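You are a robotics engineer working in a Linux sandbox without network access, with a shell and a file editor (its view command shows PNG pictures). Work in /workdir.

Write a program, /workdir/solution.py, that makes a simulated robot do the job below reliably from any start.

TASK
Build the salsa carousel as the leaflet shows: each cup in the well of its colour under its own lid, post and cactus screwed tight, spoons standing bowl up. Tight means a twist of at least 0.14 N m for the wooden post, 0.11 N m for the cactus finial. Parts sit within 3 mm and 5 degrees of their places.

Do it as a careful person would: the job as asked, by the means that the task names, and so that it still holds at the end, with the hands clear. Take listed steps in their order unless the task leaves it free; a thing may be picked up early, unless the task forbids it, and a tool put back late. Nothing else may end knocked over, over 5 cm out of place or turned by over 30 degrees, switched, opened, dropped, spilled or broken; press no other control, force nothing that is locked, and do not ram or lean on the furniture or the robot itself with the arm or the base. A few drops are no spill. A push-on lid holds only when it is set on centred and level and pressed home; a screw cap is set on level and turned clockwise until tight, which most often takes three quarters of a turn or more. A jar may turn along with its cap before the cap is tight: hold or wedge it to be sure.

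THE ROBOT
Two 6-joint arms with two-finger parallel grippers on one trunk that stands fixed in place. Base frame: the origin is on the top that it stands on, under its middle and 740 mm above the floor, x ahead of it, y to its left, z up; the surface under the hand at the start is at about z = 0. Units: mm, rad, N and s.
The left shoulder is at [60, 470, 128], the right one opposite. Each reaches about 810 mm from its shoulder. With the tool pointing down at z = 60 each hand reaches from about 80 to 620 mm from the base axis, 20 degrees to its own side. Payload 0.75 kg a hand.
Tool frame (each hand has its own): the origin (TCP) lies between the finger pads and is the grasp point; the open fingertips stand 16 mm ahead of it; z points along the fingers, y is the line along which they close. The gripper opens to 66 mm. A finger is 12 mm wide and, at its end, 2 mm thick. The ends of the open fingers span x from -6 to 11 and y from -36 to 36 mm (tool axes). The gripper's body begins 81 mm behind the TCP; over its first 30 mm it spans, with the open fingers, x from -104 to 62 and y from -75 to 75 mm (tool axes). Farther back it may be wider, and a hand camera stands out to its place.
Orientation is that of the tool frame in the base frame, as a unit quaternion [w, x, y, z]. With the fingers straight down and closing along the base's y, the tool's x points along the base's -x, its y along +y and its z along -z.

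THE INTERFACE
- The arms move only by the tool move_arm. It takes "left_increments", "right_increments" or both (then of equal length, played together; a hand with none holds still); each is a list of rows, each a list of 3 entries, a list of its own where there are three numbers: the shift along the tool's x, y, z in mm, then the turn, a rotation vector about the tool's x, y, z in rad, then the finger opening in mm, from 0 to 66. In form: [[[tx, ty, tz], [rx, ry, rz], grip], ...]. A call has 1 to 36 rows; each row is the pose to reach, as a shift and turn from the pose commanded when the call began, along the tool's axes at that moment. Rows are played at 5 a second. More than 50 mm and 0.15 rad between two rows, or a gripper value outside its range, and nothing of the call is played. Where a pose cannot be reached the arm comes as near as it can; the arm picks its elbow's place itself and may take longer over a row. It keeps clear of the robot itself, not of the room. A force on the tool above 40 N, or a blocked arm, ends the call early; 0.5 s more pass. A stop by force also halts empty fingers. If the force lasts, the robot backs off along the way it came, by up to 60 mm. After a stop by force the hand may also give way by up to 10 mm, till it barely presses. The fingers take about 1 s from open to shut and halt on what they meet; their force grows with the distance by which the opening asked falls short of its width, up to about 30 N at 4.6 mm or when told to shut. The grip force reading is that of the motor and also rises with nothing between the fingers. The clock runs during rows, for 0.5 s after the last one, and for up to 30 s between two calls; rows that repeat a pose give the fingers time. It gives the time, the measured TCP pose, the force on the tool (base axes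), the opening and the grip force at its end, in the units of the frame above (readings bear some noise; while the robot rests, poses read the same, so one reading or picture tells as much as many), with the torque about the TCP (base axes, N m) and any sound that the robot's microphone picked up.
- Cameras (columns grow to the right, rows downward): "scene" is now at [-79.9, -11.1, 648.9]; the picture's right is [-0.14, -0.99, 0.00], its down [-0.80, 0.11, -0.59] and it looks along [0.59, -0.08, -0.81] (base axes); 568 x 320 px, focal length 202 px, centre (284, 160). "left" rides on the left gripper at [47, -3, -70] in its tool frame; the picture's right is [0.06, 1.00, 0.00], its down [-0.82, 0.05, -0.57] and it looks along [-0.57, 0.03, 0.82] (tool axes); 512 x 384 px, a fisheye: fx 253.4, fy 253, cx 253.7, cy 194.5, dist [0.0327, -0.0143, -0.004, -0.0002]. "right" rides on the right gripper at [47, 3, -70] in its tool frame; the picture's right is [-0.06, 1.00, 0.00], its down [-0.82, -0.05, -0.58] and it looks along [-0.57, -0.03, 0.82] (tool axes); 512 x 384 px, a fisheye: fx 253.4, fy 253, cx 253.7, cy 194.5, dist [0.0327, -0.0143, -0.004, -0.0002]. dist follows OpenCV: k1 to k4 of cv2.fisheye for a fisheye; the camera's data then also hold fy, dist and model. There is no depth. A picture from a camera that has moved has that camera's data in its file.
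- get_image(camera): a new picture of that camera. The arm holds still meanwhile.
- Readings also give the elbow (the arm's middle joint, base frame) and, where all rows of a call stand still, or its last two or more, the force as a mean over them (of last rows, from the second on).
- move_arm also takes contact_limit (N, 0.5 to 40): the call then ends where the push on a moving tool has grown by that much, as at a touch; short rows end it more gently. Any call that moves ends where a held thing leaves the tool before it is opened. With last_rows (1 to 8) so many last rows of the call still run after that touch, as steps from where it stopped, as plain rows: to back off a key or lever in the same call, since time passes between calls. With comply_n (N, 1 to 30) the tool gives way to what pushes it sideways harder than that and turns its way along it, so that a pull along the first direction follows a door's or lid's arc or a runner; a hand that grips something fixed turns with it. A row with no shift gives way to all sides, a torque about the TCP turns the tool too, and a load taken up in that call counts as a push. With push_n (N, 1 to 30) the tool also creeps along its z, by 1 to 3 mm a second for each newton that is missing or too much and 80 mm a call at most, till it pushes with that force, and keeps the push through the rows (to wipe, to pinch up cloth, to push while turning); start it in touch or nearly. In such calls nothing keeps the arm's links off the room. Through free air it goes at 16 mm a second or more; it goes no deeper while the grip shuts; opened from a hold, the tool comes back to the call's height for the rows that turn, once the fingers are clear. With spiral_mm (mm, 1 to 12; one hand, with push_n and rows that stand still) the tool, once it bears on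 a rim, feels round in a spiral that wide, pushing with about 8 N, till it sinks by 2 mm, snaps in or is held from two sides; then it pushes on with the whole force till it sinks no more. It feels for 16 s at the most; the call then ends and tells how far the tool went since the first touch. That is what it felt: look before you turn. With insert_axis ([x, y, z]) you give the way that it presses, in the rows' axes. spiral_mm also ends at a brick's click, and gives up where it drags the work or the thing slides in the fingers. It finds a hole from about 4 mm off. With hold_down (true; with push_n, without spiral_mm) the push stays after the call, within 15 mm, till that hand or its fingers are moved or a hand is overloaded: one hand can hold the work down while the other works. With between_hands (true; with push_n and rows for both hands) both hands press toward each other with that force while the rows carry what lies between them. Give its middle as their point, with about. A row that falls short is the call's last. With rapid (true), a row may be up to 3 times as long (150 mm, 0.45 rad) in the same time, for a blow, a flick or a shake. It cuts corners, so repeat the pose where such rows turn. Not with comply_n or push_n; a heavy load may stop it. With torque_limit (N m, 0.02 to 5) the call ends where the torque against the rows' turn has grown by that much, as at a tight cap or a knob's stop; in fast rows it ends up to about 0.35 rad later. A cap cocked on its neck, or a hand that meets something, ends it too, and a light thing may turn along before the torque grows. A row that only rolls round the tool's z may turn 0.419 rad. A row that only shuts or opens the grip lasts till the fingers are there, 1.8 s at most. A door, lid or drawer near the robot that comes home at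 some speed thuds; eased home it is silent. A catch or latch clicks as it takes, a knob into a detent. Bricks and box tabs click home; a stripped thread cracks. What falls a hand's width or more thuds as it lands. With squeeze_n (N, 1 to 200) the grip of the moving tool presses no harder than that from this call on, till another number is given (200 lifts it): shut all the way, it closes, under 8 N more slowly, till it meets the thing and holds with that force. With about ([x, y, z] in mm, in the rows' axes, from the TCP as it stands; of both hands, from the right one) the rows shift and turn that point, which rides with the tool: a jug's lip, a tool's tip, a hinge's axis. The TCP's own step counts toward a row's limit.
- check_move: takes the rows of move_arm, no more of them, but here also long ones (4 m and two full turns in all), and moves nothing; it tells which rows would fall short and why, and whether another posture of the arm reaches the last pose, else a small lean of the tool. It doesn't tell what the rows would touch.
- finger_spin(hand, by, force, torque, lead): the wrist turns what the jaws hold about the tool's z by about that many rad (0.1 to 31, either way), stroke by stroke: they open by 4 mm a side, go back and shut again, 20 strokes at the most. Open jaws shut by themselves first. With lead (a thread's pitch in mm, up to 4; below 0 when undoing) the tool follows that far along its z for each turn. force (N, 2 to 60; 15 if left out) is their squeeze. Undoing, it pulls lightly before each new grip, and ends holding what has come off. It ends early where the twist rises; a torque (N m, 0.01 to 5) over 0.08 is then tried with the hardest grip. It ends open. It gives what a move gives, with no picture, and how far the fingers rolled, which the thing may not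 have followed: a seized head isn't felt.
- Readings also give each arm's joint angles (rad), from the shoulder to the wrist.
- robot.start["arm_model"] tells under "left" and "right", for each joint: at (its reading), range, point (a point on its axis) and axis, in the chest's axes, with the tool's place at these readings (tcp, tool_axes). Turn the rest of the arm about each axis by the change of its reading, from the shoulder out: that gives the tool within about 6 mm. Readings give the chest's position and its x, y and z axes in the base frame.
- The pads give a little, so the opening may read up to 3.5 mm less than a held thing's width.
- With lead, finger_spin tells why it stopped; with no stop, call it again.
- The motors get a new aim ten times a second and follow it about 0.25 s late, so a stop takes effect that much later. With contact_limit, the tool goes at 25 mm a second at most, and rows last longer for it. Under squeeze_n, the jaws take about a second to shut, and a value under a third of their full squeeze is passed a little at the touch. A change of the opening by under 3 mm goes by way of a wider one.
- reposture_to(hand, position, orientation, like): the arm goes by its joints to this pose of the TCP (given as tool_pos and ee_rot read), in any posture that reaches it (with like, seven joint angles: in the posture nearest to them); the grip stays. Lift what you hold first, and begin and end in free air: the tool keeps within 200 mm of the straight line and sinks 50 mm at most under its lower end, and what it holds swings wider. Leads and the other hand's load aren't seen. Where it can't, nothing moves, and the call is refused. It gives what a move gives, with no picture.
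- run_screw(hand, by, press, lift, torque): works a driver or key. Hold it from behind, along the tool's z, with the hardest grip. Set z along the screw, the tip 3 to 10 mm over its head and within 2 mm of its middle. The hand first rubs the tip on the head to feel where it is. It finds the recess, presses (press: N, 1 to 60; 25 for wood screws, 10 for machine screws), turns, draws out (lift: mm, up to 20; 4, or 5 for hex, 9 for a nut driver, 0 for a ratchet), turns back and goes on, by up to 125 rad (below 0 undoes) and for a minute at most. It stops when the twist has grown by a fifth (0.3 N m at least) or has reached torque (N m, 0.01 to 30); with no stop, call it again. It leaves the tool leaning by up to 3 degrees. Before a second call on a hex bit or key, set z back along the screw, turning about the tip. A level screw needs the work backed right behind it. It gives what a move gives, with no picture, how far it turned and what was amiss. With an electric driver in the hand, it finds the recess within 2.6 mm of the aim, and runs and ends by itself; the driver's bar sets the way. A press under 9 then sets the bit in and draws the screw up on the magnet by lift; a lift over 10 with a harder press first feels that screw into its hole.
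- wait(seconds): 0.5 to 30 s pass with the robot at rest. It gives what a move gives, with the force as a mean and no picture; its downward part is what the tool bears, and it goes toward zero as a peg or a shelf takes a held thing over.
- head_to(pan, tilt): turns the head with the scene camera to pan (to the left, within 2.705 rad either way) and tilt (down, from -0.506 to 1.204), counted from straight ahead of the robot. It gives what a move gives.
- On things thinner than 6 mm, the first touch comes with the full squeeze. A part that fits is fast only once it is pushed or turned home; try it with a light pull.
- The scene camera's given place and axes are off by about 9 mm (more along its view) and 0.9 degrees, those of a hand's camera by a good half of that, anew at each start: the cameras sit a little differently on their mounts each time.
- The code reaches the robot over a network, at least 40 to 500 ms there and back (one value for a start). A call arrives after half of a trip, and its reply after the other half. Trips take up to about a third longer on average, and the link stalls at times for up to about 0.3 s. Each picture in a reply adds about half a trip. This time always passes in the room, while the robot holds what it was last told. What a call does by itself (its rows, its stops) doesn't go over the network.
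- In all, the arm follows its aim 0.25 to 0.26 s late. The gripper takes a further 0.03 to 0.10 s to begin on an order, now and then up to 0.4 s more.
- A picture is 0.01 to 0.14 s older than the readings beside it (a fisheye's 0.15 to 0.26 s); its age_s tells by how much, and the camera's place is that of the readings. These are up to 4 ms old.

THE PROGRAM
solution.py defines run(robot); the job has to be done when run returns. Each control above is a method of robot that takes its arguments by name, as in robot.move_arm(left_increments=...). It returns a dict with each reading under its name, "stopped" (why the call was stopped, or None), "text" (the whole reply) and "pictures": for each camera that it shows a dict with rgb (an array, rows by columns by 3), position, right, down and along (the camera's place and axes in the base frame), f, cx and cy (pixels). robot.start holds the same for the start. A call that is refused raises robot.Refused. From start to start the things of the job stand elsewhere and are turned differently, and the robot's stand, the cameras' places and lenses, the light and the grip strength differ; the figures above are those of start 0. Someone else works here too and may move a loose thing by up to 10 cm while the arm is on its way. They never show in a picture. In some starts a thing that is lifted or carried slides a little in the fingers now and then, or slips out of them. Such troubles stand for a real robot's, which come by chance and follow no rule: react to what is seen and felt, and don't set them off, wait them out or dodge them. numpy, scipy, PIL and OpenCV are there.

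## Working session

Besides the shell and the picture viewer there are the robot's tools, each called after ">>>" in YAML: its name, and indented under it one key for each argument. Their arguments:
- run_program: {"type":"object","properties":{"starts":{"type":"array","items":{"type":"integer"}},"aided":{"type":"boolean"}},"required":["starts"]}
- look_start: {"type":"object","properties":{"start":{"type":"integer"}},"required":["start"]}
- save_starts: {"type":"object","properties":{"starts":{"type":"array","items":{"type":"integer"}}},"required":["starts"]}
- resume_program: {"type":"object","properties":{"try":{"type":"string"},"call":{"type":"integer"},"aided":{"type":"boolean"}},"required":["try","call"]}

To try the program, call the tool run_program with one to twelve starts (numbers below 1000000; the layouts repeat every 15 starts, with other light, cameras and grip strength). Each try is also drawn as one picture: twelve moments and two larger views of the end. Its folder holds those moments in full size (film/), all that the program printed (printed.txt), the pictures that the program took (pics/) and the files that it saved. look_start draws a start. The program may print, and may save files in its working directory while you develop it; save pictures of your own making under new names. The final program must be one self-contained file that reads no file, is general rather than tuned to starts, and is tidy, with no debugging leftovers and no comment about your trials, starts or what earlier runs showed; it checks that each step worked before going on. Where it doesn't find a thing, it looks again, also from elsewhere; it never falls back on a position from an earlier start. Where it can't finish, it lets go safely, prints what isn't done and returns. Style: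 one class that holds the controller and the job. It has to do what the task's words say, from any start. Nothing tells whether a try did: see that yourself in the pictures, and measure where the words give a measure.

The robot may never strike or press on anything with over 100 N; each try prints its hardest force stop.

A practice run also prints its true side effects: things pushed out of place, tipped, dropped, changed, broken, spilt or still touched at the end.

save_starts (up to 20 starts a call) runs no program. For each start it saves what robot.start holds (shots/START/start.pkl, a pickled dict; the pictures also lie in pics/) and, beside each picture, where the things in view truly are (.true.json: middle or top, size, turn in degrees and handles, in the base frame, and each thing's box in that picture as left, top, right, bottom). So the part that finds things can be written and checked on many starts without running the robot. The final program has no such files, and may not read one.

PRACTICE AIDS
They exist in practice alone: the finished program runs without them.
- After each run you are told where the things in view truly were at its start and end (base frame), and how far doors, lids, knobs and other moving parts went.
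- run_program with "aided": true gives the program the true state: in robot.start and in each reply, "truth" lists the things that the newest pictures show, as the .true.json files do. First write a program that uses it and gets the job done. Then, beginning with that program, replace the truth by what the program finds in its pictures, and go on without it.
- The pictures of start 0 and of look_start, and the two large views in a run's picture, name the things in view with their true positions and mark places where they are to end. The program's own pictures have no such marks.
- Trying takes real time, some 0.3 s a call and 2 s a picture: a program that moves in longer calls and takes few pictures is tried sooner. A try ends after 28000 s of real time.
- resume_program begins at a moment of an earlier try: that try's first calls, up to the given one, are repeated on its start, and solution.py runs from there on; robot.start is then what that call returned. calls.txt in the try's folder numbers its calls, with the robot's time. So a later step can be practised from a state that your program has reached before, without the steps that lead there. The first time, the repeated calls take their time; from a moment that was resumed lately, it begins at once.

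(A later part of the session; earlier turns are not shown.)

```bash
cd /workdir/dev; sed -n 420,700p p7_job.py
```

```text
                    best = cost, arm, way, ahead
        _, arm, way, ahead = best
        if arm:
            self.park(but=arm)
            self.travel(arm, self.joints_for(arm, way[0]), 0)
            self.look(arm)
            self.put(thing, None, pose(70 * ahead) @ self.place(thing), [15, 15, 2, 0.2, 0.2, 0.2])
            self.doubt(thing)
            self.slide(arm, *way[1:], step=5)
        return arm is not None

    def aboard(self, thing):
        """Whether a thing that is not in its place touches the carousel."""
        return thing.seat is None and any(other.seat is not None for other in self.touching(thing, self.place(thing)))

    def rescue(self, thing, due):
        """Takes a step toward getting a fallen thing off the carousel, unless it can go straight to its place."""
        seat = self.seat_for(thing)
        if self.sits(thing, seat) or (due and self.plan_transfer(thing, self.things[thing.host], seat)):
            return False
        if not (self.set_aside(thing) or self.shove(thing) or self.make_room(thing, True)):
            return False
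        self.doubt(thing)
        self.unchecked = True
        return True

    # ----- Moving the carousel

    def clear_site(self, where):
        """Sets aside whatever lies where the turntable will stand over the foot."""
        for thing in self.things.values():
            if thing.grips and thing.parent is None and thing.name != "turntable":
                gap = np.linalg.norm((apply(self.place(thing), thing.body.points) - where[:3, 3])[:, :2], axis=1).min()
                if gap < 109 and not self.set_aside(thing):
                    raise RuntimeError(f"the {thing.name} cannot be taken out of the way")

    def choose_site(self):
        """Slides the foot if it stands too far off for an upright hand, or leaves no room for the turntable."""
        foot = self.things["foot"]
        fixed = make_solids([*self.scene([thing for thing in self.things.values() if thing.grips or thing is foot]),
                             *self.stands()])
        rim = apply(self.place(foot), self.things["turntable"].body.points)

        def flaw(shift):
            centre = self.place(foot)[:3, 3] + shift
            reach = min(np.linalg.norm((centre - arm.chain.points[0])[:2]) for arm in self.arms)
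            return max(reach - SCREW_REACH, 1 - distances(fixed, rim + shift).min())

        if flaw(0) < 0:
            return
        shift = min(np.array(list(product(range(-120, 121, 8), range(-120, 121, 8), [0])), float),
                    key=lambda each: max(flaw(each), -10) + np.linalg.norm(each) / 20)
        self.clear_site(pose(shift) @ self.place(foot))
        plan = self.plan_sweep(foot, DRAG_GRIPS, [pose(shift)])
        if plan is None:
            raise RuntimeError("no grasp slides the foot nearer")
        self.reach_for(plan)
        self.close_on(plan)
        self.attach(foot, plan.arm)
        try:
            self.slide(plan.arm, pose(shift) @ plan.arm.relative, step=3, free=False)
            self.relax(plan.arm)
        finally:
            self.put(foot, None, pose(self.place(foot)[:3, 3] * [1, 1, 0]), [3, 3, 0.1, 0.001, 0.001, 0.01])
        self.withdraw(plan.arm)
        self.spot(plan.arm, foot)

    def bearing(self, thing, seat):
        """By how many degrees the turntable must turn for a seat to face the arm nearest to a thing."""
        if thing.host in ON_AXIS:
            return 0.0
        centre = self.place(self.things["turntable"])[:3, 3]
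        shoulder = min((arm.chain.points[0] for arm in self.arms),
                       key=lambda point: np.linalg.norm(point - self.middle(thing)))
        outward = (self.place(self.things[thing.host]) @ seat)[:3, 3] - centre
        return np.degrees(wrap(heading(shoulder - centre) - heading(outward)))

    def crank(self, degrees):
        """Turns the turntable by up to this much, with a socket between the loosely shut fingers."""
        table = self.things["turntable"]
        centre = self.place(table)[:3, 3]
        for stroke in np.sign(degrees) * np.unique(np.minimum(abs(degrees), (25, 45, 70, 100)))[::-1]:
            plan = self.plan_sweep(table, CRANK_GRIPS, [spin(part * stroke, centre) for part in (0.25, 0.5, 0.75, 1)])
            if plan and (plan.cost < 9 or abs(stroke) <= 25):
                break
        else:
            raise RuntimeError("no grasp turns the turntable")
        self.reach_for(plan)
        self.play(plan.arm, [], plan.family.width + 2.5, rests=2)
        centre, before = self.place(table)[:3, 3], plan.arm.relative
        try:
            self.orbit(plan.arm, centre, stroke, 4, rests=3)
        finally:
            turned = heading(apply(plan.arm.relative, PAD) - centre) - heading(apply(before, PAD) - centre)
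            table.relative = table.relative @ spin(np.degrees(turned))
            self.loosen(table, [0.3, 0.3, 0, 0.002, 0.002, 0.03])
        self.withdraw(plan.arm)
        self.spot(plan.arm, table)

    # ----- The job

    def seat_for(self, thing):
        taken = [other.seat for other in self.things.values() if other.host == thing.host and other is not thing]
        return min((seat for seat in thing.seats if not any(seat is other for other in taken)),
                   key=lambda seat: (not self.sits(thing, seat), abs(self.bearing(thing, seat))))

    def fit(self, thing):
        """Takes a thing to its place, first turning the turntable, changing the grasp or making room if need be."""
        host, seat = self.things[thing.host], self.seat_for(thing)
        for attempt in range(9):
            if self.sits(thing, seat) and self.visit(thing) and self.sits(thing, seat):
                return self.settle(thing, seat)
            self.tour()
            lean = lean_of(self.place(thing))
            plan = self.plan_transfer(thing, host, seat) if lean < 120 else None
            cost = plan.cost if plan else np.inf
            awkward = cost > 5.5 + abs(thing.grips[0].tilts[0]) / 15
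            if awkward and lean < 120 and not self.aboard(thing) and abs(self.bearing(thing, seat)) > 20:
                self.crank(self.bearing(thing, seat))
            elif awkward and self.make_room(thing):
                continue
            elif (plan is None or (cost > 11 and lean > 60 and attempt < 4)) and self.set_aside(thing, (host, seat)):
                continue
            elif plan is None:
                if not self.shove(thing):
                    break
            else:
                self.pick(plan)
                self.insert(plan.arm, host, seat)
                self.let_go(plan.arm, host)
                return self.confirm(plan.arm, thing, seat)
        self.doubt(thing)
        raise RuntimeError(f"no grasp takes the {thing.name} to its place")

    def roll(self, arm, degrees, step, **options):
        """Rolls the wrist alone, clockwise as seen from above."""
        change = np.radians(degrees) * np.eye(6)[5] * np.sign(arm.chain.axes[5, 2])
        return self.play(arm, [arm.expected + part * change for part in eased(abs(degrees) / step + 0.01)], **options)

    def stroke(self, arm, degrees, twist):
        """Turns what is gripped clockwise by up to this much. Tells whether it resisted with more than the twist."""
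        torque = f"{arm.name}_wrist_torque"
        for _ in range(2):
            reply = self.roll(arm, degrees / 2, 6, free=False, torque_limit=twist)
            if reply["stopped"] or reply[torque][2] > twist + 0.03:
                readings = [0.0, 0.0]
                while len(readings) < 18 and (len(readings) < 7 or np.mean(readings[-3:]) > twist):
                    readings.append(self.roll(arm, 1, 1, free=False)[torque][2])
                    if np.mean(readings[-3:]) > twist + 1.5 * WRIST_FRICTION:
                        return True
                return np.mean(readings[-8:]) > twist + WRIST_FRICTION
        return False

    def square_up(self, plan, start):
        """Rolls the open fingers back for a stroke and centres them on the thing. Gives the degrees of roll left."""
        arm, thing = plan.arm, plan.thing
        back = np.degrees((arm.joints[5] - start) * np.sign(arm.chain.axes[5, 2]))
        askew = np.degrees(heading((inverse(self.place(thing)) @ arm.relative)[:3, 0]))
        ahead = (askew + back + 8) % 180 - 8 if len(thing.yaws) > 1 else 0
        self.roll(arm, ahead - back, 20)
        local = (inverse(self.place(thing)) @ arm.relative)[:3, :3]
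        self.home_in(arm, self.place(thing) @ pose(plan.grasp[:3, 3], align(local[:, 2], -UP) @ local), 1.5, 2.2)
        self.play(arm, [], slack=True)
        return 180 - ahead

    def tighten(self, thing):
        """Screws a thing down, half a turn a stroke, till it resists with more than its twist."""
        centre, host = self.place(thing)[:3, 3], self.things[thing.host]
        plan = self.plan_sweep(thing, thing.screw_grips, [spin(-degrees, centre) for degrees in range(30, 181, 30)])
        if plan is None:
            raise RuntimeError(f"no grasp turns the {thing.name}")
        self.reach_for(plan)
        arm, start = plan.arm, plan.arm.joints[5]
        for _ in range(18):
            if not self.sits(thing, thing.seat):
                thing.seat = None
                raise RuntimeError(f"the {thing.name} sits askew on its thread")
            self.settle(thing, thing.seat)
            degrees = self.square_up(plan, start)
            self.close_on(plan)
            before, centre, thing.turned = arm.joints[5], arm.relative[:3, 3], True
            resists = self.stroke(arm, degrees, thing.twist)
            jammed = resists and self.offset(thing, host, thing.seat)[0][2] > 4.5
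            if jammed:
                self.roll(arm, -np.degrees(abs(arm.joints[5] - start)), 6)
            self.relax(arm)
            thing.relative = thing.relative @ spin(np.degrees((before - arm.joints[5]) * np.sign(arm.chain.axes[5, 2])))
            self.loosen(thing, [0.1, 0.1, 0.7, 0.003, 0.003, 0.06 + 0.1 * resists])
            dragged = max(np.linalg.norm((arm.relative[:3, 3] - centre)[:2]), 1.5)
            self.loosen(self.things["foot"], dragged * np.array([1, 1, 0, 0, 0, 0.01]))
            self.play(arm, [], plan.family.opening, rests=4)
            self.look(arm, thing, self.things["turntable"])
            if resists and not jammed:
                thing.tight = True
                self.settle(thing, thing.seat)
                return self.withdraw(arm)
        raise RuntimeError(f"the {thing.name} does not get tight")

    def note_fall(self, arm):
        """A thing that fell right over its old or its new place is looked for there first."""
        thing, arm.held, self.unchecked = arm.held, None, True
        self.attach(thing, None)
        self.lose(thing)
        for host, seat in filter(None, (thing.origin, thing.goal)):
            if np.hypot(*self.offset(thing, host, seat)[0][:2]) < 10:
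                self.put(thing, host, seat, [4, 4, 2, 0.08, 0.08, 0.2])

    def recover(self):
        """Puts back whatever is held and takes the hands out of the way."""
        for arm in self.arms:
            if arm.held:
                self.play(arm, [], rests=6)
                if self.holds(arm):
                    self.put_back(arm)
                else:
                    self.note_fall(arm)
            if arm.family:
                self.withdraw(arm)

    def persist(self, step):
        """Carries out a step, setting things right and trying again after each setback. Tells whether it worked."""
        start = self.clock
        for self.setbacks in takewhile(lambda _: self.clock < start + PATIENCE, range(9)):
            try:
                self.recover()
                step()
                return True
            except (RuntimeError, ValueError, cv2.error, self.robot.Refused) as trouble:
                print(f"Setback: {trouble}.")
        return False

    def undone(self):
        return [thing for stage in STAGES for thing in self.things.values()
                if thing.name.endswith(stage) and (thing.seat is None or (thing.twist and not thing.tight))]

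    def advance(self):
        """Does one of the things that are left to do, in the leaflet's order."""
        self.tour()
        if self.unchecked:
            self.inspect()
            self.tour()
        if not self.undone():
            return
        stage = self.undone()[0].name.split()[-1]
        choices = sorted((each for each in self.undone() if each.name.endswith(stage)),
                         key=lambda each: (not each.astray, abs(self.bearing(each, self.seat_for(each)))))
        if any(self.aboard(each) and self.rescue(each, each in choices) for each in self.undone()):
            return
        thing = choices[self.setbacks // 3 % len(choices)]
        if stage in ("ring", "turntable"):
            self.choose_site()
        if stage == "turntable":
            self.clear_site(self.place(self.things["foot"]))
        if thing.seat is None:
            self.fit(thing)
        if thing.twist:
            self.tighten(thing)
        self.unchecked = not self.undone()

    def prepare(self):
        for arm in self.arms:
            self.calibrate_camera(arm)
            self.travel(arm, self.parking(arm), MAX_OPENING)
        self.survey()

    def build(self):
        going = self.persist(self.prepare)
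        for _ in range(2 * len(self.things)):
            going = going and (self.undone() or self.unchecked) and self.persist(self.advance)
        if not self.persist(self.park):
            for arm in self.arms:
                self.play(arm, [], MAX_OPENING, rests=6)
        left = ", ".join(thing.name for thing in self.undone())
        print(f"Not done: {left}." if left else "The carousel is built.")


def run(robot):
    CarouselBuilder(robot).build()
```

```bash
cd /workdir/dev; cat p6_move.py; cat p4_parts.py
```

```text
    # ----- Moving

    def play(self, arm, path, opening=None, rests=1, free=True, slack=False, **options):
        """Leads the arm through these joint readings, commanding ahead by what friction holds back.

        After a free move, what the arm falls short by counts as its sag. Otherwise it stays as a push.
        With slack the lead is taken back at the end, so that the arm does not creep when its load changes.
        """
        arm.opening = arm.opening if opening is None else min(opening, MAX_OPENING)
        commands = [arm.command]
        for joints in path:
            change = (joints - arm.expected) * (abs(joints - arm.expected) > 0.0004)
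            sense = np.where(change, np.sign(change), arm.sense)
            start, end = commands[-1], commands[-1] + change + (sense - arm.sense) * friction_lag(joints)
            count = int(strides(forward(arm.chain, start)[0], forward(arm.chain, end)[0]) / 1.12) + 1
            commands += list(np.linspace(start, end, count + 1)[1:])
            arm.expected, arm.sense = arm.expected + change, sense
        if slack:
            commands.append(commands[-1] - arm.sense * friction_lag(arm.joints))
            arm.sense = np.zeros(6)
        commands = commands[1:] + commands[-1:] * rests
        while commands:
            origin, rows = inverse(forward(arm.chain, arm.command)[0]), []
            while commands and len(rows) < 36 and (not rows or np.linalg.norm(rows[-1][1]) < 2.8):
                arm.command = commands.pop(0)
                step = origin @ forward(arm.chain, arm.command)[0]
                rows.append([step[:3, 3].tolist(), turn_vector(step[:3, :3]).tolist(), float(arm.opening)])
            reply = self.read(self.robot.move_arm(**{f"{arm.name}_increments": rows}, **options))
            behind = strides(*[forward(arm.chain, joints)[0] for joints in (arm.command, arm.joints)])
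            if reply["stopped"] or "out of reach" in reply["text"] or behind > 1.3:
                arm.command, arm.expected, arm.sense = arm.joints, arm.joints, np.zeros(6)
                if options or not path:
                    return reply
                raise RuntimeError(f"the {arm.name} arm was stopped: {reply['stopped'] or 'it fell short'}")
        if free:
            arm.expected = arm.joints
        return reply

    def joint_path(self, arm, corners):
        path = []
        for start, end in zip(corners, corners[1:]):
            tools = [forward(arm.chain, joints)[0] for joints in np.linspace(start, end, 7)]
            length = 6 * max(strides(a, b) for a, b in zip(tools, tools[1:]))
            path += [start + part * (end - start) for part in eased(length)] if length > 1e-6 else []
        return path

    def joints_for(self, arm, tool):
        joints = solve_joints(arm.chain, tool, arm.error)
        if joints is None:
            raise RuntimeError(f"a pose is beyond the {arm.name} arm")
        return joints

    def aimed(self, arm):
        """Where the tool would be if it bore on nothing."""
        return forward(arm.chain, arm.expected, arm.error)[0]

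    def slide(self, arm, *targets, step=12.0, **options):
        """Moves the tool along straight lines, by step mm a row."""
        corners = [self.aimed(arm), *targets]
        return self.play(arm, [self.joints_for(arm, twisted(start, part * twist_between(start, end)))
                               for start, end in zip(corners, targets)
                               for part in eased(max(strides(start, end, np.repeat([step, 0.1], 3)), 0.01))], **options)

    def orbit(self, arm, centre, degrees, step, **options):
        """Swings the tool round an upright axis, by step degrees a row, as far as it reaches."""
        postures = [solve_joints(arm.chain, spin(part * degrees, centre) @ self.aimed(arm), arm.error, 1)
                    for part in eased(abs(degrees) / step)]
        return self.play(arm, list(takewhile(lambda joints: joints is not None, postures)), **options)

    def home_in(self, arm, target, tolerance, depth_tolerance):
        """Comes slowly down to the target. Friction acts alike each time, so a second go corrects the first."""
        for run_up in (7, 10, 13, 13):
            miss = twist_between(arm.relative, target)
            if np.linalg.norm(np.r_[miss[:2], 40 * miss[3:]]) < tolerance and abs(miss[2]) < depth_tolerance:
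                return
            self.slide(arm, *([pose(run_up * UP) @ target] if miss[2] > -5 else []), target, step=3.5)

    def relax(self, arm):
        """Takes back any push on what the hand bears on, so that it stays put when it lets go."""
        sense, arm.sense = arm.sense, np.sign(arm.joints - arm.expected)
        self.play(arm, [(arm.expected + arm.joints) / 2, arm.joints])
        arm.sense = sense

    # ----- Finding room

    def fixtures(self):
        """The robot's fixed parts with the room round them, and the places in which missing things may have stayed."""
        missing = [thing for thing in self.things.values() if thing.goal and not thing.marker.confirmed]
        return [*self.stands(), (MAST_ROOM, np.eye(4)),
                *[(thing.body, self.place(thing.goal[0]) @ thing.goal[1]) for thing in missing],
                *[(SHOULDER_ROOM, pose(arm.chain.points[0] * [1, 1, 0])) for arm in self.arms]]

    def obstacles(self, arm, but=()):
        return [*self.scene(but), *self.fixtures(), *[limb for other in self.arms if other is not arm
                                                      for limb in self.limbs(other)]]

    def clearance(self, arm, joints, balls, solids):
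        tool, points, _ = forward(arm.chain, joints, arm.error)
        forearm = points[2] + np.linspace(0.4, 1, 5)[:, None] * (points[4] - points[2])
        return (distances(solids, np.vstack([apply(tool, balls[:, :3]), forearm])) - np.r_[balls[:, 3], [35] * 5]).min()

    def retreats(self, arm, joints):
        """Postures higher up and drawn in toward the shoulder, each with the length of the way there."""
        tool, points, _ = forward(arm.chain, joints, arm.error)
        inward = unit((points[0] - points[4]) * [1, 1, 0])
        yield 0, joints
        for height in (20, 45, 75, 115, 165, 230):
            postures = [(height + pull, solve_joints(arm.chain, pose(height * UP + pull * inward) @ tool, arm.error, 0))
                        for pull in (0, 20, 45, 80, 120) if pull < 2 * height]
            yield from [each for each in postures if each[1] is not None][::3]
            backward = solve_joints(arm.chain, tool @ pose(-height * UP), arm.error, 0)
            if backward is not None and tool[2, 2] > -0.97:
                yield height + 15, backward

    def travel(self, arm, joints, opening=None):
        """Takes the arm, and what it holds, to a posture by the lowest way that is clear.

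        Long ways pass above the height of loose things, which may have been moved.
        """
        balls = hand_balls(max(arm.width, opening or 0))
        if arm.held:
            balls = np.vstack([balls, np.pad(apply(arm.held.relative, arm.held.body.points), ((0, 0), (0, 1)))])
        far = np.linalg.norm((forward(arm.chain, joints, arm.error)[0] - arm.relative)[:2, 3]) > 70
        around, aloft = (make_solids([*self.obstacles(arm, [arm.held]), (TABLE, pose(floor * UP))])
                         for floor in (0, far * (26 if arm.held else 66)))

        def room(start, end, solids, enough):
            least = np.inf
            for posture in [start, *self.joint_path(arm, [start, (start + end) / 2, end]), end]:
                least = min(least, self.clearance(arm, posture, balls, solids))
                if least < enough:
                    break
            return least

        ends = []
        for end in (arm.joints, joints):
            tightest = min(self.clearance(arm, end, balls, around) - 1.5, 6)
            ends.append([each for each in self.retreats(arm, end) if room(end, each[1], around, tightest) >= tightest])
        best = 1, None
        for (_, first), (_, second) in sorted(product(*ends), key=lambda pair: pair[0][0] + pair[1][0]):
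            least = room(first, second, aloft, best[0] + 1)
            if least >= best[0] + 1:
                best = least, [first, second]
            if least >= TRAVEL_ROOM:
                break
        if best[1] is None:
            raise RuntimeError(f"the {arm.name} arm finds no clear way")
        self.play(arm, self.joint_path(arm, [arm.expected, *best[1], joints]), opening, rests=2)

    def parking(self, arm):
        return self.joints_for(arm, pose((330, arm.chain.points[0][1], 250), DOWN))

    def park(self, but=None):
        for arm in self.arms:
            if arm is not but and abs(self.parking(arm) - arm.joints).max() > 0.15:
                self.travel(arm, self.parking(arm))

    def touching(self, thing, where):
        points = apply(where, thing.body.points)
        return [other for other in self.things.values() if other.found and other is not thing
                and distances(make_solids([(other.body, self.place(other))]), points).min() < 2]

    def surroundings(self, near, without=()):
        """The solids that the fingers may come right up to, and those that the hand should keep away from."""
        return (make_solids([(TABLE, np.eye(4)), *[(thing.body, self.place(thing)) for thing in near]]),
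                make_solids([*self.scene([*near, *without]), *self.fixtures()]))

    def posture_cost(self, arm, tools, opening, close, apart, slack=0):
        """How awkward the worst of these tool poses is; infinite unless all of them are in reach and clear."""
        postures, balls = [], hand_balls(opening)
        if (apply(tools[0], balls[:, :3])[:, 2] - balls[:, 3]).min() + slack < 0:
            return np.inf
        for tool in tools:
            postures.append(solve_joints(arm.chain, tool, arm.error, slack))
            if postures[-1] is None or abs(postures[-1] - postures[-2:][0]).max() > 0.9:
                return np.inf
        cost = 0.0
        for joints in postures:
            room = self.clearance(arm, joints, balls, apart) + slack
            if room < 2.5 or self.clearance(arm, joints, balls, close) + slack < 0.3:
                return np.inf
            strain = max(0.65 - joints[2], joints[2] - 2.35, 0)
            cost = max(cost, 12 / room + 8 * strain + 0.3 * abs(joints[5]) + 0.5 * abs(joints[3]))
        return cost

    def hover(self, point, distance, aslant=False, shunned=()):
        """Aims a hand at a point from about this far, its camera away from the shunned places. Gives its arm."""
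        best, solids = (np.inf, None, None), self.surroundings([])
        for arm, tilt, further in product(self.arms, (0, 20, -20, 40, -40, 55)[2 * aslant:], (0, 50, 110)):
            cost = np.linalg.norm(arm.chain.points[0] - point) / 200 + abs(tilt) / 20 + further / 50
            for azimuth in ROUND[::2] if cost < best[0] else ():
                tool = pose(point) @ grasp_pose(grip(0, 0, (), pad=(distance + further) * UP), azimuth, tilt)
                total = cost + self.posture_cost(arm, [tool], MAX_OPENING, *solids) + self.dice.uniform(0, 3 * aslant)
                total += sum(max(5 - np.linalg.norm((tool @ arm.mount)[:3, 3] - eye) / 40, 0) for eye in shunned)
                if total < best[0] and tool[2, 3] > 100:
                    best = total, arm, tool
        _, arm, tool = best
        if arm:
            self.park(but=arm)
            self.travel(arm, self.joints_for(arm, tool), MAX_OPENING)
        return arm

# ---------------------------------------------------------------------------------------------
# The things on the table, and how they are held. Angles here are in degrees.

ROUND = range(0, 360, 15)
TILTS = (0, 12, -12, 24, -24, 36, -36, 48, -48, 60, -60, 75, -75, 90, -90)
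ALL_TILTS = range(-180, 180, 12)
FROM_BEHIND = ((0, 0, -60), (0, 0, -24))
ON_TABLE = np.array([1, 1, 0, 0, 0, 0.0])
HEAD_ANGLES = [(0, 1.0), (0.6, 1.0), (-0.6, 1.0), (0, 0.8), (0, 1.2)]
POOR_MATCHES = {"leaflet": 0.4, "rack": 0.6}  # Their templates are rough, so these scores are good enough.
TRAVEL_ROOM = 24.0
PATIENCE = 1500.0  # After this many seconds, a step that keeps failing is given up.
SCREW_REACH = 525.0  # How far from its shoulder an upright hand can still turn the cactus.
WRIST_FRICTION = 0.06  # At most this much of the twist that is read, in N m, is not on the thread.
ON_AXIS = ("foot", "post")  # What sits on these sits on the spindle or a thread.
STAGES = ("ring", "turntable", "collar", "cup", "lid", "post", "cactus", "spoon")


def grip(height, width, tilts, azimuths=ROUND, way=FROM_BEHIND, pad=PAD, axis=np.eye(4), opening=None):
    """A family of grasps with the pads at this height on an axis. The way in is given in the tool's axes."""
    return SimpleNamespace(centre=axis @ pose(height * UP), width=width, tilts=tilts, azimuths=azimuths, way=way,
                           pad=np.array(pad), opening=opening or min(width + 20, MAX_OPENING))


def screw_grips(height, width):
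    """Upright grasps, entered from the side, in which the wrist's roll alone turns the thing."""
    return [grip(height, width, (0,), ROUND, ((50 * side, 0, -20), (22 * side, 0, -10)), (0, 0, PAD[2]), opening=62)
            for side in (1, -1)]


def grasp_pose(family, azimuth, tilt):
    rotation = spin(azimuth)[:3, :3] @ turn([0, -np.radians(tilt), 0]) @ DOWN
    return family.centre @ pose(rotation=rotation) @ pose(-family.pad)


def spin(degrees, centre=(0, 0, 0)):
    """A turn about an upright axis."""
    return pose(centre, turn_z(np.radians(degrees))) @ pose(-np.array(centre))


def approach(tool, way, lift=0.0):
    """A tool pose, the poses by which the fingers come and go, and the pose that much higher."""
    return [tool, *[tool @ pose(step) for step in way], *([pose(lift * UP) @ tool] if lift else [])]


CRANK_GRIPS = [grip(17, 21, TILTS[:11], (60, 75, 90, 105, 120, 240, 255, 270, 285, 300), axis=socket, opening=34)
               for socket in SOCKETS]
DRAG_GRIPS = [grip(32, 12, TILTS[:7], way=((0, 0, -80), (0, 0, -45)))]


def describe(name, body, colour, yaws=(0,), pitches=(), grips=(), host=None, seats=(), entry=0.0, spins=ROUND,
             leans=(0,), righting_grips=(), twist=0.0, screw_grips=(), looks=()):
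    """Yaws: upright turns that look different. Pitches: ways to lie. Seats: its places on its host, which it
    enters from that far above, turned by any of the spins. Leans: how it may be let go on the table, best first.
    Twist: what makes it tight, in N m. Looks: the bodies that it may show, if not just its own."""
    looks = looks or [body]
    return dict(locals())


def inventory():
    """The things in the order in which they are looked for."""
    half_turn = range(0, 180, 15)
    yield describe("turntable", turntable_body(), "wood", ROUND, (), [grip(21, 36, TILTS[:5])],
                   "foot", [pose(22 * UP)], 55)
    yield describe("foot", FOOT, "iron")
    yield describe("rack", RACK, "pine", half_turn)
    yield describe("peg block", PEG_BLOCK, "pine", half_turn)
    yield describe("leaflet", leaflet_body(), "print", range(-20, 21, 5))
    for colour, well in zip(WELL_COLOURS, WELLS):
        yield describe(f"{colour} lid", lid_body(colour), colour, (0,), (139,), [grip(20, 14, TILTS)], f"{colour} cup",
                       [pose(40 * UP)], 5, leans=(0, 30, 55), righting_grips=[grip(6, 55.4, ALL_TILTS)])
        yield describe(f"{colour} cup", cup_body(colour), colour, (0,), (68, 90, 180), [grip(35, 55.4, TILTS)],
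                       "turntable", [pose(well)], 5, leans=(0, 15, 90), righting_grips=[grip(32, 55.4, ALL_TILTS)])
    yield describe("cactus", cactus_body(0), "green", half_turn, (90,),
                   [grip(42, 15.8, TILTS, (0, 180)), grip(42, 48, TILTS[:7], (90, 270)),
                    grip(6.5, 22, TILTS[7:], (60, 75, 90, 105, 120, 240, 255, 270, 285, 300), pad=PAD - 3 * UP)],
                   "post", [pose(75 * UP)], 9, leans=(0, 90), twist=0.11, screw_grips=screw_grips(18, 15.8),
                   looks=[cactus_body(1), cactus_body(-1)])
    yield describe("post", POSTS[0], "wood", (0,), (90,),
                   [grip(58, 24, TILTS[:7]), *[grip(z, 24, TILTS[7:]) for z in (50, 34)]],
                   "foot", [pose(65 * UP)], 12, leans=(0, 90), twist=0.14, screw_grips=screw_grips(36, 24),
                   looks=POSTS[1:])
    for name, looks, colour, width, height in (("ring", RINGS, "white", 54, 14), ("collar", COLLARS, "brass", 28, 56)):
        yield describe(name, looks[0], colour, (0,), (), [grip(4.7, width, TILTS[:1]), grip(6.5, width, TILTS[1:9])],
                       "foot", [pose(height * UP)], 77 - height, looks=looks)
    for ordinal in ("first", "second", "third", "fourth"):
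        yield describe(f"{ordinal} spoon", SPOON, "teal", half_turn[::3], (90,), [grip(52, 10.8, (36, *TILTS[7:]))],
                       "turntable", SOCKETS, 24, (0, 180), leans=(90,))


def grounded(body, rotation):
    """The pose in which a body, turned like this, touches the table with its middle over the origin."""
    return pose(-np.r_[rotation[:2] @ body.middle, (body.points @ rotation[2]).min()], rotation)


def stances(thing, fallen):
    """Poses in which a thing can rest on the table."""
    angles = [(yaw, 0) for yaw in thing.marker.yaws]
    angles += [(yaw, pitch) for pitch in thing.pitches * fallen for yaw in (ROUND if pitch < 180 else [0])]
    return [grounded(thing.body, turn_z(np.radians(yaw)) @ turn([np.radians(pitch), 0, 0])) for yaw, pitch in angles]


def lean_of(matrix):
    return np.degrees(np.arccos(np.clip(matrix[2, 2], -1, 1)))
```

```bash
cd /workdir/dev; cat p5_est.py
```

```text
class CarouselBuilder:
    """Keeps one joint estimate of arms, cameras and things, and builds the carousel by it.

    The estimate is a tree of nodes with a common covariance. A node's parent is the table (None),
    the arm that carries it or the thing that it sits on.
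    """

    def __init__(self, robot):
        self.robot, self.nodes, self.covariance = robot, [], np.zeros((0, 0))
        self.neck = self.add_node("neck", None, np.eye(4), np.zeros(6))
        self.head = self.add_node("scene", self.neck, np.eye(4), [6, 6, 9, 0.01, 0.01, 0.01])
        self.arms = [self.add_arm(name, robot.start) for name in ("left", "right")]
        self.things = {details["name"]: self.add_thing(details) for details in inventory()}
        self.spoons = [thing for thing in self.things.values() if thing.body is SPOON]
        self.dice, self.setbacks, self.unchecked, self.clock = np.random.default_rng(0), 0, False, 0.0
        self.read(robot.start)

    # ----- The estimate

    def add_node(self, name, parent, relative, sigma, chain=None, **details):
        first = len(self.covariance)
        self.covariance = block_diag(self.covariance, np.diag(np.square(sigma)))
        self.nodes.append(SimpleNamespace(name=name, parent=parent, relative=relative, chain=chain,
                                          slots=slice(first, len(self.covariance)), **details))
        return self.nodes[-1]

    def add_arm(self, name, start):
        model = start["arm_model"][name]
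        chain, joints = make_chain(model, np.array(start["chest position"])), np.array(model["at"])[JOINTS]
        arm = self.add_node(name, None, forward(chain, joints)[0], ERROR_SIGMA, chain, error=NO_ERROR.copy(),
                            joints=joints, command=joints, expected=joints, sense=np.zeros(6), opening=MAX_OPENING,
                            held=None, family=None, grasp=None, view=None, jacobian=None)
        arm.mount = inverse(arm.relative) @ make_view(start["pictures"][name]).pose
        arm.camera = self.add_node(name, arm, arm.mount, [5, 5, 5, 0.008, 0.008, 0.008])
        return arm

    def add_thing(self, details):
        thing = self.add_node(parent=None, relative=np.eye(4), sigma=np.zeros(6), found=False, confirmed=False,
                              seen=None, seat=None, turned=False, tight=False, astray=False, refuted=[], origin=None,
                              goal=None, **details)
        thing.marker = thing
        return thing

    def place(self, node):
        return np.eye(4) if node is None else self.place(node.parent) @ node.relative

    def lineage(self, node):
        return [] if node is None else [node, *self.lineage(node.parent)]

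    def sensitivity(self, node, other):
        """How errors in the estimate move a node against another, as a twist about the first."""
        about, jacobian = self.place(node)[:3, 3], np.zeros((6, len(self.covariance)))
        for sign, link in [(1, link) for link in self.lineage(node)] + [(-1, link) for link in self.lineage(other)]:
            where = self.place(link)
            if link.chain and link.jacobian is None:
                link.jacobian = error_jacobian(link.chain, link.joints, link.error)
            own = link.jacobian if link.chain else np.kron(np.eye(2), where[:3, :3])
            jacobian[:, link.slots] += sign * np.vstack([own[:3] - skew(about - where[:3, 3]) @ own[3:], own[3:]])
        return jacobian

    def spread(self, node, other):
        jacobian = self.sensitivity(node, other)
        return jacobian @ self.covariance @ jacobian.T

    def tie(self, node, other, measured, information, pull=0):
        """Iterated Kalman update by a measured pose of one node in the frame of another."""
        total = np.zeros(len(self.covariance))
        for _ in range(2):
            jacobian = self.sensitivity(node, other)
            miss = twist_between(self.place(node), self.place(other) @ measured) + jacobian @ total
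            cross = self.covariance @ jacobian.T
            gain = cross @ np.linalg.inv(np.eye(6) + information @ jacobian @ cross)
            step = gain @ (information @ miss + pull) - total
            total += step
            for each in self.nodes:
                if each.chain:
                    each.error = each.error + step[each.slots]
                    each.relative = forward(each.chain, each.joints, each.error)[0]
                    each.jacobian = each.jacobian if abs(step[each.slots][OFFSETS]).max() < 0.003 else None
                else:
                    each.relative = each.relative @ pose(step[each.slots][:3], turn(step[each.slots][3:]))
        self.covariance -= gain @ information @ cross.T
        self.covariance = (self.covariance + self.covariance.T) / 2

    def attach(self, node, parent):
        where, change = self.place(node), np.eye(len(self.covariance))
        change[node.slots] = np.kron(np.eye(2), where[:3, :3].T) @ self.sensitivity(node, parent)
        node.parent, node.relative = parent, inverse(self.place(parent)) @ where
        self.covariance = change @ self.covariance @ change.T

    def loosen(self, node, sigma, frame=None):
        """Allows for a movement of the node by about this twist, in a frame's axes or else the base's."""
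        if node.chain:
            slots, effect = slice(node.slots.start + DRIFT.start, node.slots.stop), np.eye(6)
        else:
            frame = inverse(self.place(node)) @ (pose(self.place(node)[:3, 3]) if frame is None else frame)
            slots, effect = node.slots, np.kron(np.eye(2), frame[:3, :3])
            effect[:3, 3:] = skew(frame[:3, 3]) @ frame[:3, :3]
        self.covariance[slots, slots] += effect @ np.diag(np.square(sigma)) @ effect.T

    def put(self, thing, parent, relative, sigma):
        """Forgets all that was known about where a thing is."""
        self.covariance[thing.slots], self.covariance[:, thing.slots] = 0, 0
        thing.parent, thing.relative, thing.found, thing.confirmed = parent, relative, True, False
        self.loosen(thing, sigma)

    def set_joints(self, arm, joints):
        """The arm's small, unmodelled error fades and builds up anew as it moves."""
        moved = twist_between(arm.relative, forward(arm.chain, joints, arm.error)[0])
        kept = np.exp(-np.linalg.norm(moved * [1, 1, 1, 150, 150, 150]) / 150)
        drift = slice(arm.slots.start + DRIFT.start, arm.slots.stop)
        arm.error[DRIFT] *= kept
        self.covariance[drift] *= kept
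        self.covariance[:, drift] *= kept
        self.loosen(arm, DRIFT_SIGMA * np.sqrt(1 - kept ** 2))
        arm.joints, arm.relative = joints, forward(arm.chain, joints, arm.error)[0]
        arm.jacobian = arm.jacobian if kept > 0.98 else None

    def read(self, reply):
        self.clock = reply["t"]
        for arm in self.arms:
            rotation = Rotation.from_quat(np.roll(reply[f"{arm.name}_ee_rot"], -1)).as_matrix()
            self.set_joints(arm, refine_joints(arm.chain, np.array(reply[f"{arm.name}_joint angles"])[JOINTS],
                                               pose(reply[f"{arm.name}_tool_pos"], rotation), 0.00035, 0.001))
            arm.width = reply[f"{arm.name}_gripper_width"]
        return reply

    def scene(self, but=()):
        return [(thing.body, self.place(thing)) for thing in self.things.values() if thing.found and thing not in but]

    def limbs(self, arm):
        points = forward(arm.chain, arm.joints, arm.error)[1]
        return [(HAND, arm.relative), *[(LINK, pose(points[a], align(UP, unit(points[b] - points[a]))))
                                        for a, b in ((1, 2), (2, 4))]]

    def stands(self):
        return [(MAST, np.eye(4)), *[(ARM_BASE, pose(arm.chain.points[0] * [1, 1, 0])) for arm in self.arms]]

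    # ----- Looking

    def photograph(self, arm=None):
        """A picture by an arm's camera, or by the head's, with the robot left out of it."""
        camera = arm.camera if arm else self.head
        view = make_view(self.robot.get_image(camera=camera.name)["pictures"][camera.name])
        if arm:
            self.set_joints(arm, refine_joints(arm.chain, arm.joints, view.pose @ inverse(arm.mount), 0.003, 0.0002))
        else:
            self.neck.relative = view.pose
        view.camera, view.pose = camera, self.place(camera)
        for hull in FINGER_HULLS if arm else ():
            for finger in on_fingers(hull, arm.width):
                blind_out(view, apply(arm.relative, finger), 3)
        limbs = [limb for other in self.arms if other is not arm for limb in self.limbs(other)]
        for body, where in self.stands() + limbs:
            for piece in body.pieces:
                blind_out(view, apply(where, rim_points(piece)), 1)
        develop(view)
        return view

    def fit_fingers(self, arm):
        view = make_view(self.robot.get_image(camera=arm.name)["pictures"][arm.name])
        develop(view)
        view.pose = self.place(arm.camera)
        spread = self.spread(arm, arm.camera) + np.diag([0.3] * 3 + [0.002] * 3) ** 2
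        fits = [fit_pose(view, lambda where: finger_edges(view, where, arm.width), arm.relative @ pose(guess), spread,
                         coarse) for guess in product([0], (-6, 0, 6), (-10, 0, 10)) for coarse in ((7,), (18, 12, 7))]
        return max(fits, key=lambda fit: fit.share)

    def calibrate_camera(self, arm):
        """Finds how the camera sits on the hand, once the fingers' outline agrees at two openings."""
        mounts = []
        for number, opening in enumerate((66, 36, 52, 28, 60, 42, 66, 32)):
            if number > 2:
                self.travel(arm, self.parking(arm) + [0, 0, 0, 0, 0.4, (number - 5) * 0.9])
            self.play(arm, [], opening, rests=4)
            fit = self.fit_fingers(arm)
            if fit.share > 0.5:
                mounts.append(inverse(fit.pose) @ self.place(arm.camera))
                if any(np.linalg.norm((mount - mounts[-1])[:3, 3]) < 1 for mount in mounts[:-1]):
                    self.accept(arm, arm.camera, fit, np.diag([0.15] * 3 + [0.002] * 3) ** 2)
                    return
        raise RuntimeError(f"the {arm.name} camera does not make out the fingers")

    def accept(self, node, camera, fit, floor):
        """Takes a fitted pose into the estimate, trusting it no further than the shapes are true.

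        A surprising fit means that the thing has moved, unless the spindle holds it: then only the turntable counts.
        """
        damping = np.linalg.inv(np.eye(6) + fit.information @ floor)
        information, pull = damping @ fit.information, damping @ fit.pull
        measured, miss = inverse(self.place(camera)) @ fit.pose, twist_between(self.place(node), fit.pose)
        surprise = miss @ np.linalg.solve(np.eye(6) + information @ self.spread(node, camera), information @ miss)
        if surprise > 25 and not node.chain:
            rigid = node.seat is not None and node.host in ON_AXIS and (node.tight or not node.twist)
            if rigid and node is not node.parent.marker:
                return
            resting = rigid or (node.parent is None and self.place(node)[2, 2] > 0.99)
            self.loosen(node.parent if rigid else node, abs(miss) * ([1, 1, 0, 0, 0, 1] if resting else 1))
            if camera.parent.chain and node.parent is not camera.parent:
                self.loosen(camera.parent, 2 * DRIFT_SIGMA)
        self.tie(node, camera, measured, information, pull)

    def masked(self, view, thing):
        """The view without the other things. One that has gone astray may show in front of them by its colour."""
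        view, colour = copy(view), thing.marker.colour
        showing, alike = (likeness(view.tint, colour) > 0.45) & thing.astray, likeness(TINTS, colour) > 0.35
        for other in self.things.values():
            if other.found and thing not in self.lineage(other):
                for piece in other.body.pieces:
                    distinct = other.name != "leaflet" and not alike[piece.material].any()
                    blind_out(view, apply(self.place(other), rim_points(piece)), 0, showing & distinct)
        return view

    def observe(self, view, thing, doubts=(1,)):
        """Measures a thing where it should be, give or take the doubts in mm. None if it is not in view.

        A thing whose own edges show poorly still counts as there if what sits on it does.
        """
        view.pose, where = self.place(view.camera), self.place(thing)
        sight = apply(where, thing.body.middle) - view.pose[:3, 3]
        pixel, along = np.linalg.norm(sight) / view.focal[0], np.outer(unit(sight), unit(sight))
        if visible(view, project(view, apply(where, thing.body.points))).mean() < 0.2:
            return None
        others, fit = self.scene(but=[thing]), None
        for doubt in doubts:
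            spread = self.spread(thing, view.camera) + np.diag(np.repeat([doubt, 0.02 * doubt], 3)) ** 2
            blur = np.sqrt(np.linalg.eigvalsh((np.eye(3) - along) @ spread[:3, :3] @ (np.eye(3) - along))[-1])
            guesses = [(where, spread)]
            if blur > 4 * pixel and unit(sight)[2] < -0.4 and thing.parent is None:
                score, shift = match_template(self.masked(view, thing), self.with_riders(thing, where), 3 * blur)
                known = block_diag((4 * pixel) ** 2 * (np.eye(3) + 15 * along), np.eye(3))
                if score > 0.3:
                    narrowed = np.linalg.inv(np.linalg.inv(spread) + np.linalg.inv(known))
                    guesses.insert(0, (pose(shift) @ where, narrowed))
            if fit and fit.share < 0.55 and len(thing.yaws) > 1:
                turns = thing.yaws[1:] if thing.twist and lean_of(where) < 20 else (-6, 6, -12, 12)
                guesses += [(spin(wrap(degrees, 180), where[:3, 3]) @ where, spread) for degrees in turns]
            for guess in guesses:
                for body in thing.looks if fit is None or fit.share < 0.78 else ():
                    rival = fit_pose(view, lambda at: body_edges(view, body, at, others), *guess)
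                    fit = rival if fit is None or rival.share > fit.share + 0.08 else fit
            if fit.share > 0.78:
                break
        if fit.information is None:
            return None
        stray = thing.astray and thing.parent is None
        least = 0.5 if not stray else 0.6 if thing.pitches and not thing.confirmed else 0.42
        if fit.share >= least and (thing.colour not in WELL_COLOURS or fills(view, others, thing.body, fit.pose)):
            coarseness, between_strokes = 0.25 * pixel / thing.body.bound, thing.turned and not thing.tight
            self.accept(thing, view.camera, fit, (1 + 15 * between_strokes) * block_diag(
                (0.1 + 0.3 * pixel) ** 2 * np.eye(3) + (coarseness + 0.003) ** 2 * sight @ sight * along,
                (coarseness + 0.004) ** 2 * np.eye(3)))
        elif not any(rider.seen and rider.confirmed for rider in self.riders(thing)):
            return False
        thing.confirmed |= view.camera is not self.head and (lean_of(where) < 30 or pixel < 1.1)
        return True

    def riders(self, thing):
        return [other for other in self.things.values() if thing in self.lineage(other.parent)]

    def with_riders(self, thing, where):
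        """The thing at this pose, with all that sits on it."""
        change = where @ inverse(self.place(thing))
        return [(each.body, change @ self.place(each)) for each in (thing, *self.riders(thing))]

    def look(self, arm, *wanted):
        """Measures all that is near a hand's camera. Tells whether the wanted things are where they should be."""
        view = self.photograph(arm)
        sizes = {name: thing.body.bound / np.linalg.norm(apply(self.place(thing), thing.body.middle) - view.pose[:3, 3])
                 for name, thing in self.things.items() if thing.found and thing.marker is thing and name != "leaflet"}
        for thing in self.things.values():
            thing.seen = None
        for name in sorted(sizes, key=sizes.get, reverse=True):
            thing = self.things[name]
            near = np.linalg.norm(self.place(thing)[:3, 3] - view.pose[:3, 3]) < (300 if thing.confirmed else 400)
            if near or thing in wanted:
                thing.seen = self.observe(view, thing, (1, 5) if thing in wanted else (1,))
        for thing in wanted:
            thing.seen = self.observe(view, thing, [2]) if thing.seen is False else thing.seen
        arm.view = view
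        return all(thing.seen for thing in wanted)

    def search(self, view, thing, least=0.5):
        """Looks for a thing all over the table. One that has gone astray may lie, or rest on others."""
        view, solids = self.masked(view, thing), make_solids([*self.scene([thing]), *self.stands()])
        marker, options = thing.marker, stances(thing, thing.astray or thing.twist > 0)
        best, middle = (least, None), apply(inverse(self.place(thing)) @ self.place(marker), marker.body.middle)
        count = 5 + 15 // len(options)
        for spot in colour_spots(view, marker.colour, min(thing.body.bound, 60), min(middle[2], 100), count):
            for stance, height in product(options, (0, 35, 70) if thing.astray and thing.grips else (0,)):
                centre = at_height(view, project(view, spot), min(apply(stance, middle)[2], 100) + height)
                support, room = distances(solids, np.array([[*centre[:2], height], centre]))
                if (height and support > 20) or (thing.astray and thing.pitches and room < 4):
                    continue
                where, shift = pose((*(centre - apply(stance, middle))[:2], height)) @ stance, None
                for reach in (0.8 * thing.body.bound, 40):
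                    if shift is None or np.linalg.norm(shift) > 40:
                        score, shift = match_template(view, self.with_riders(thing, where), reach)
                        where = pose(shift) @ where
                score -= 0.3 * any(strides(where, each, np.repeat([20, 0.4], 3)) < 1 for each in thing.refuted)
                score -= 0.04 * (lean_of(stance) > 1) + height / 1000
                score -= 0.07 * np.sqrt(off_table(view, apply(where, middle)))
                if score > best[0]:
                    best = score, where
        if best[1] is None:
            return False
        where = pose(match_template(view, self.with_riders(thing, best[1]), 10)[1]) @ best[1]
        if thing.astray and thing.grips and distances(solids, apply(where, thing.body.points)).min() < 8:
            self.put(thing, None, where, [20, 20, 12, 0.3, 0.3, 0.3])
        elif lean_of(where) > 1:
            self.put(thing, None, where, [20, 20, 3, 0.25, 0.25, 0.3])
            self.bed_down(thing)
        else:
            self.put(thing, None, where, [20, 20, 0.1, 0.001, 0.001, 0.2 if len(marker.yaws) > 1 else 0.01])
        return True

    def bed_down(self, thing):
        """Takes into the estimate that both ends of a thing on its side touch the table."""
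        where, upper = self.place(thing), thing.body.points[:, 2] > thing.body.middle[2]
        if abs(lean_of(where) - 90) < 10:
            ends = np.array([min(apply(where, thing.body.points[half]), key=UP.dot) for half in (upper, ~upper)])
            rise = np.hstack([[UP, UP], np.cross(ends - where[:3, 3], UP)])
            self.tie(thing, None, where, 2 * rise.T @ rise, -2 * rise.T @ ends[:, 2])

    def survey(self):
        """Finds the things with the head's camera, from several angles if need be."""
        for spoon, hole in zip(self.spoons, RACK_HOLES):
            self.put(spoon, self.things["rack"], hole, [0.5, 0.5, 0.5, 0.03, 0.03, 0.1])
            spoon.found = False
        for pan, tilt in HEAD_ANGLES:
            missing = [thing for thing in self.things.values() if not thing.found and thing not in self.spoons]
            if not missing:
                break
            self.read(self.robot.head_to(pan=pan, tilt=tilt))
            view = self.photograph()
            for least, thing in product((0.75, 0.5, 0.35), missing):
                if not thing.found and self.search(view, thing, min(least, POOR_MATCHES.get(thing.name, 1))):
                    self.observe(view, thing, [0])
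                for spoon in self.spoons:
                    spoon.found = self.things["rack"].found
```

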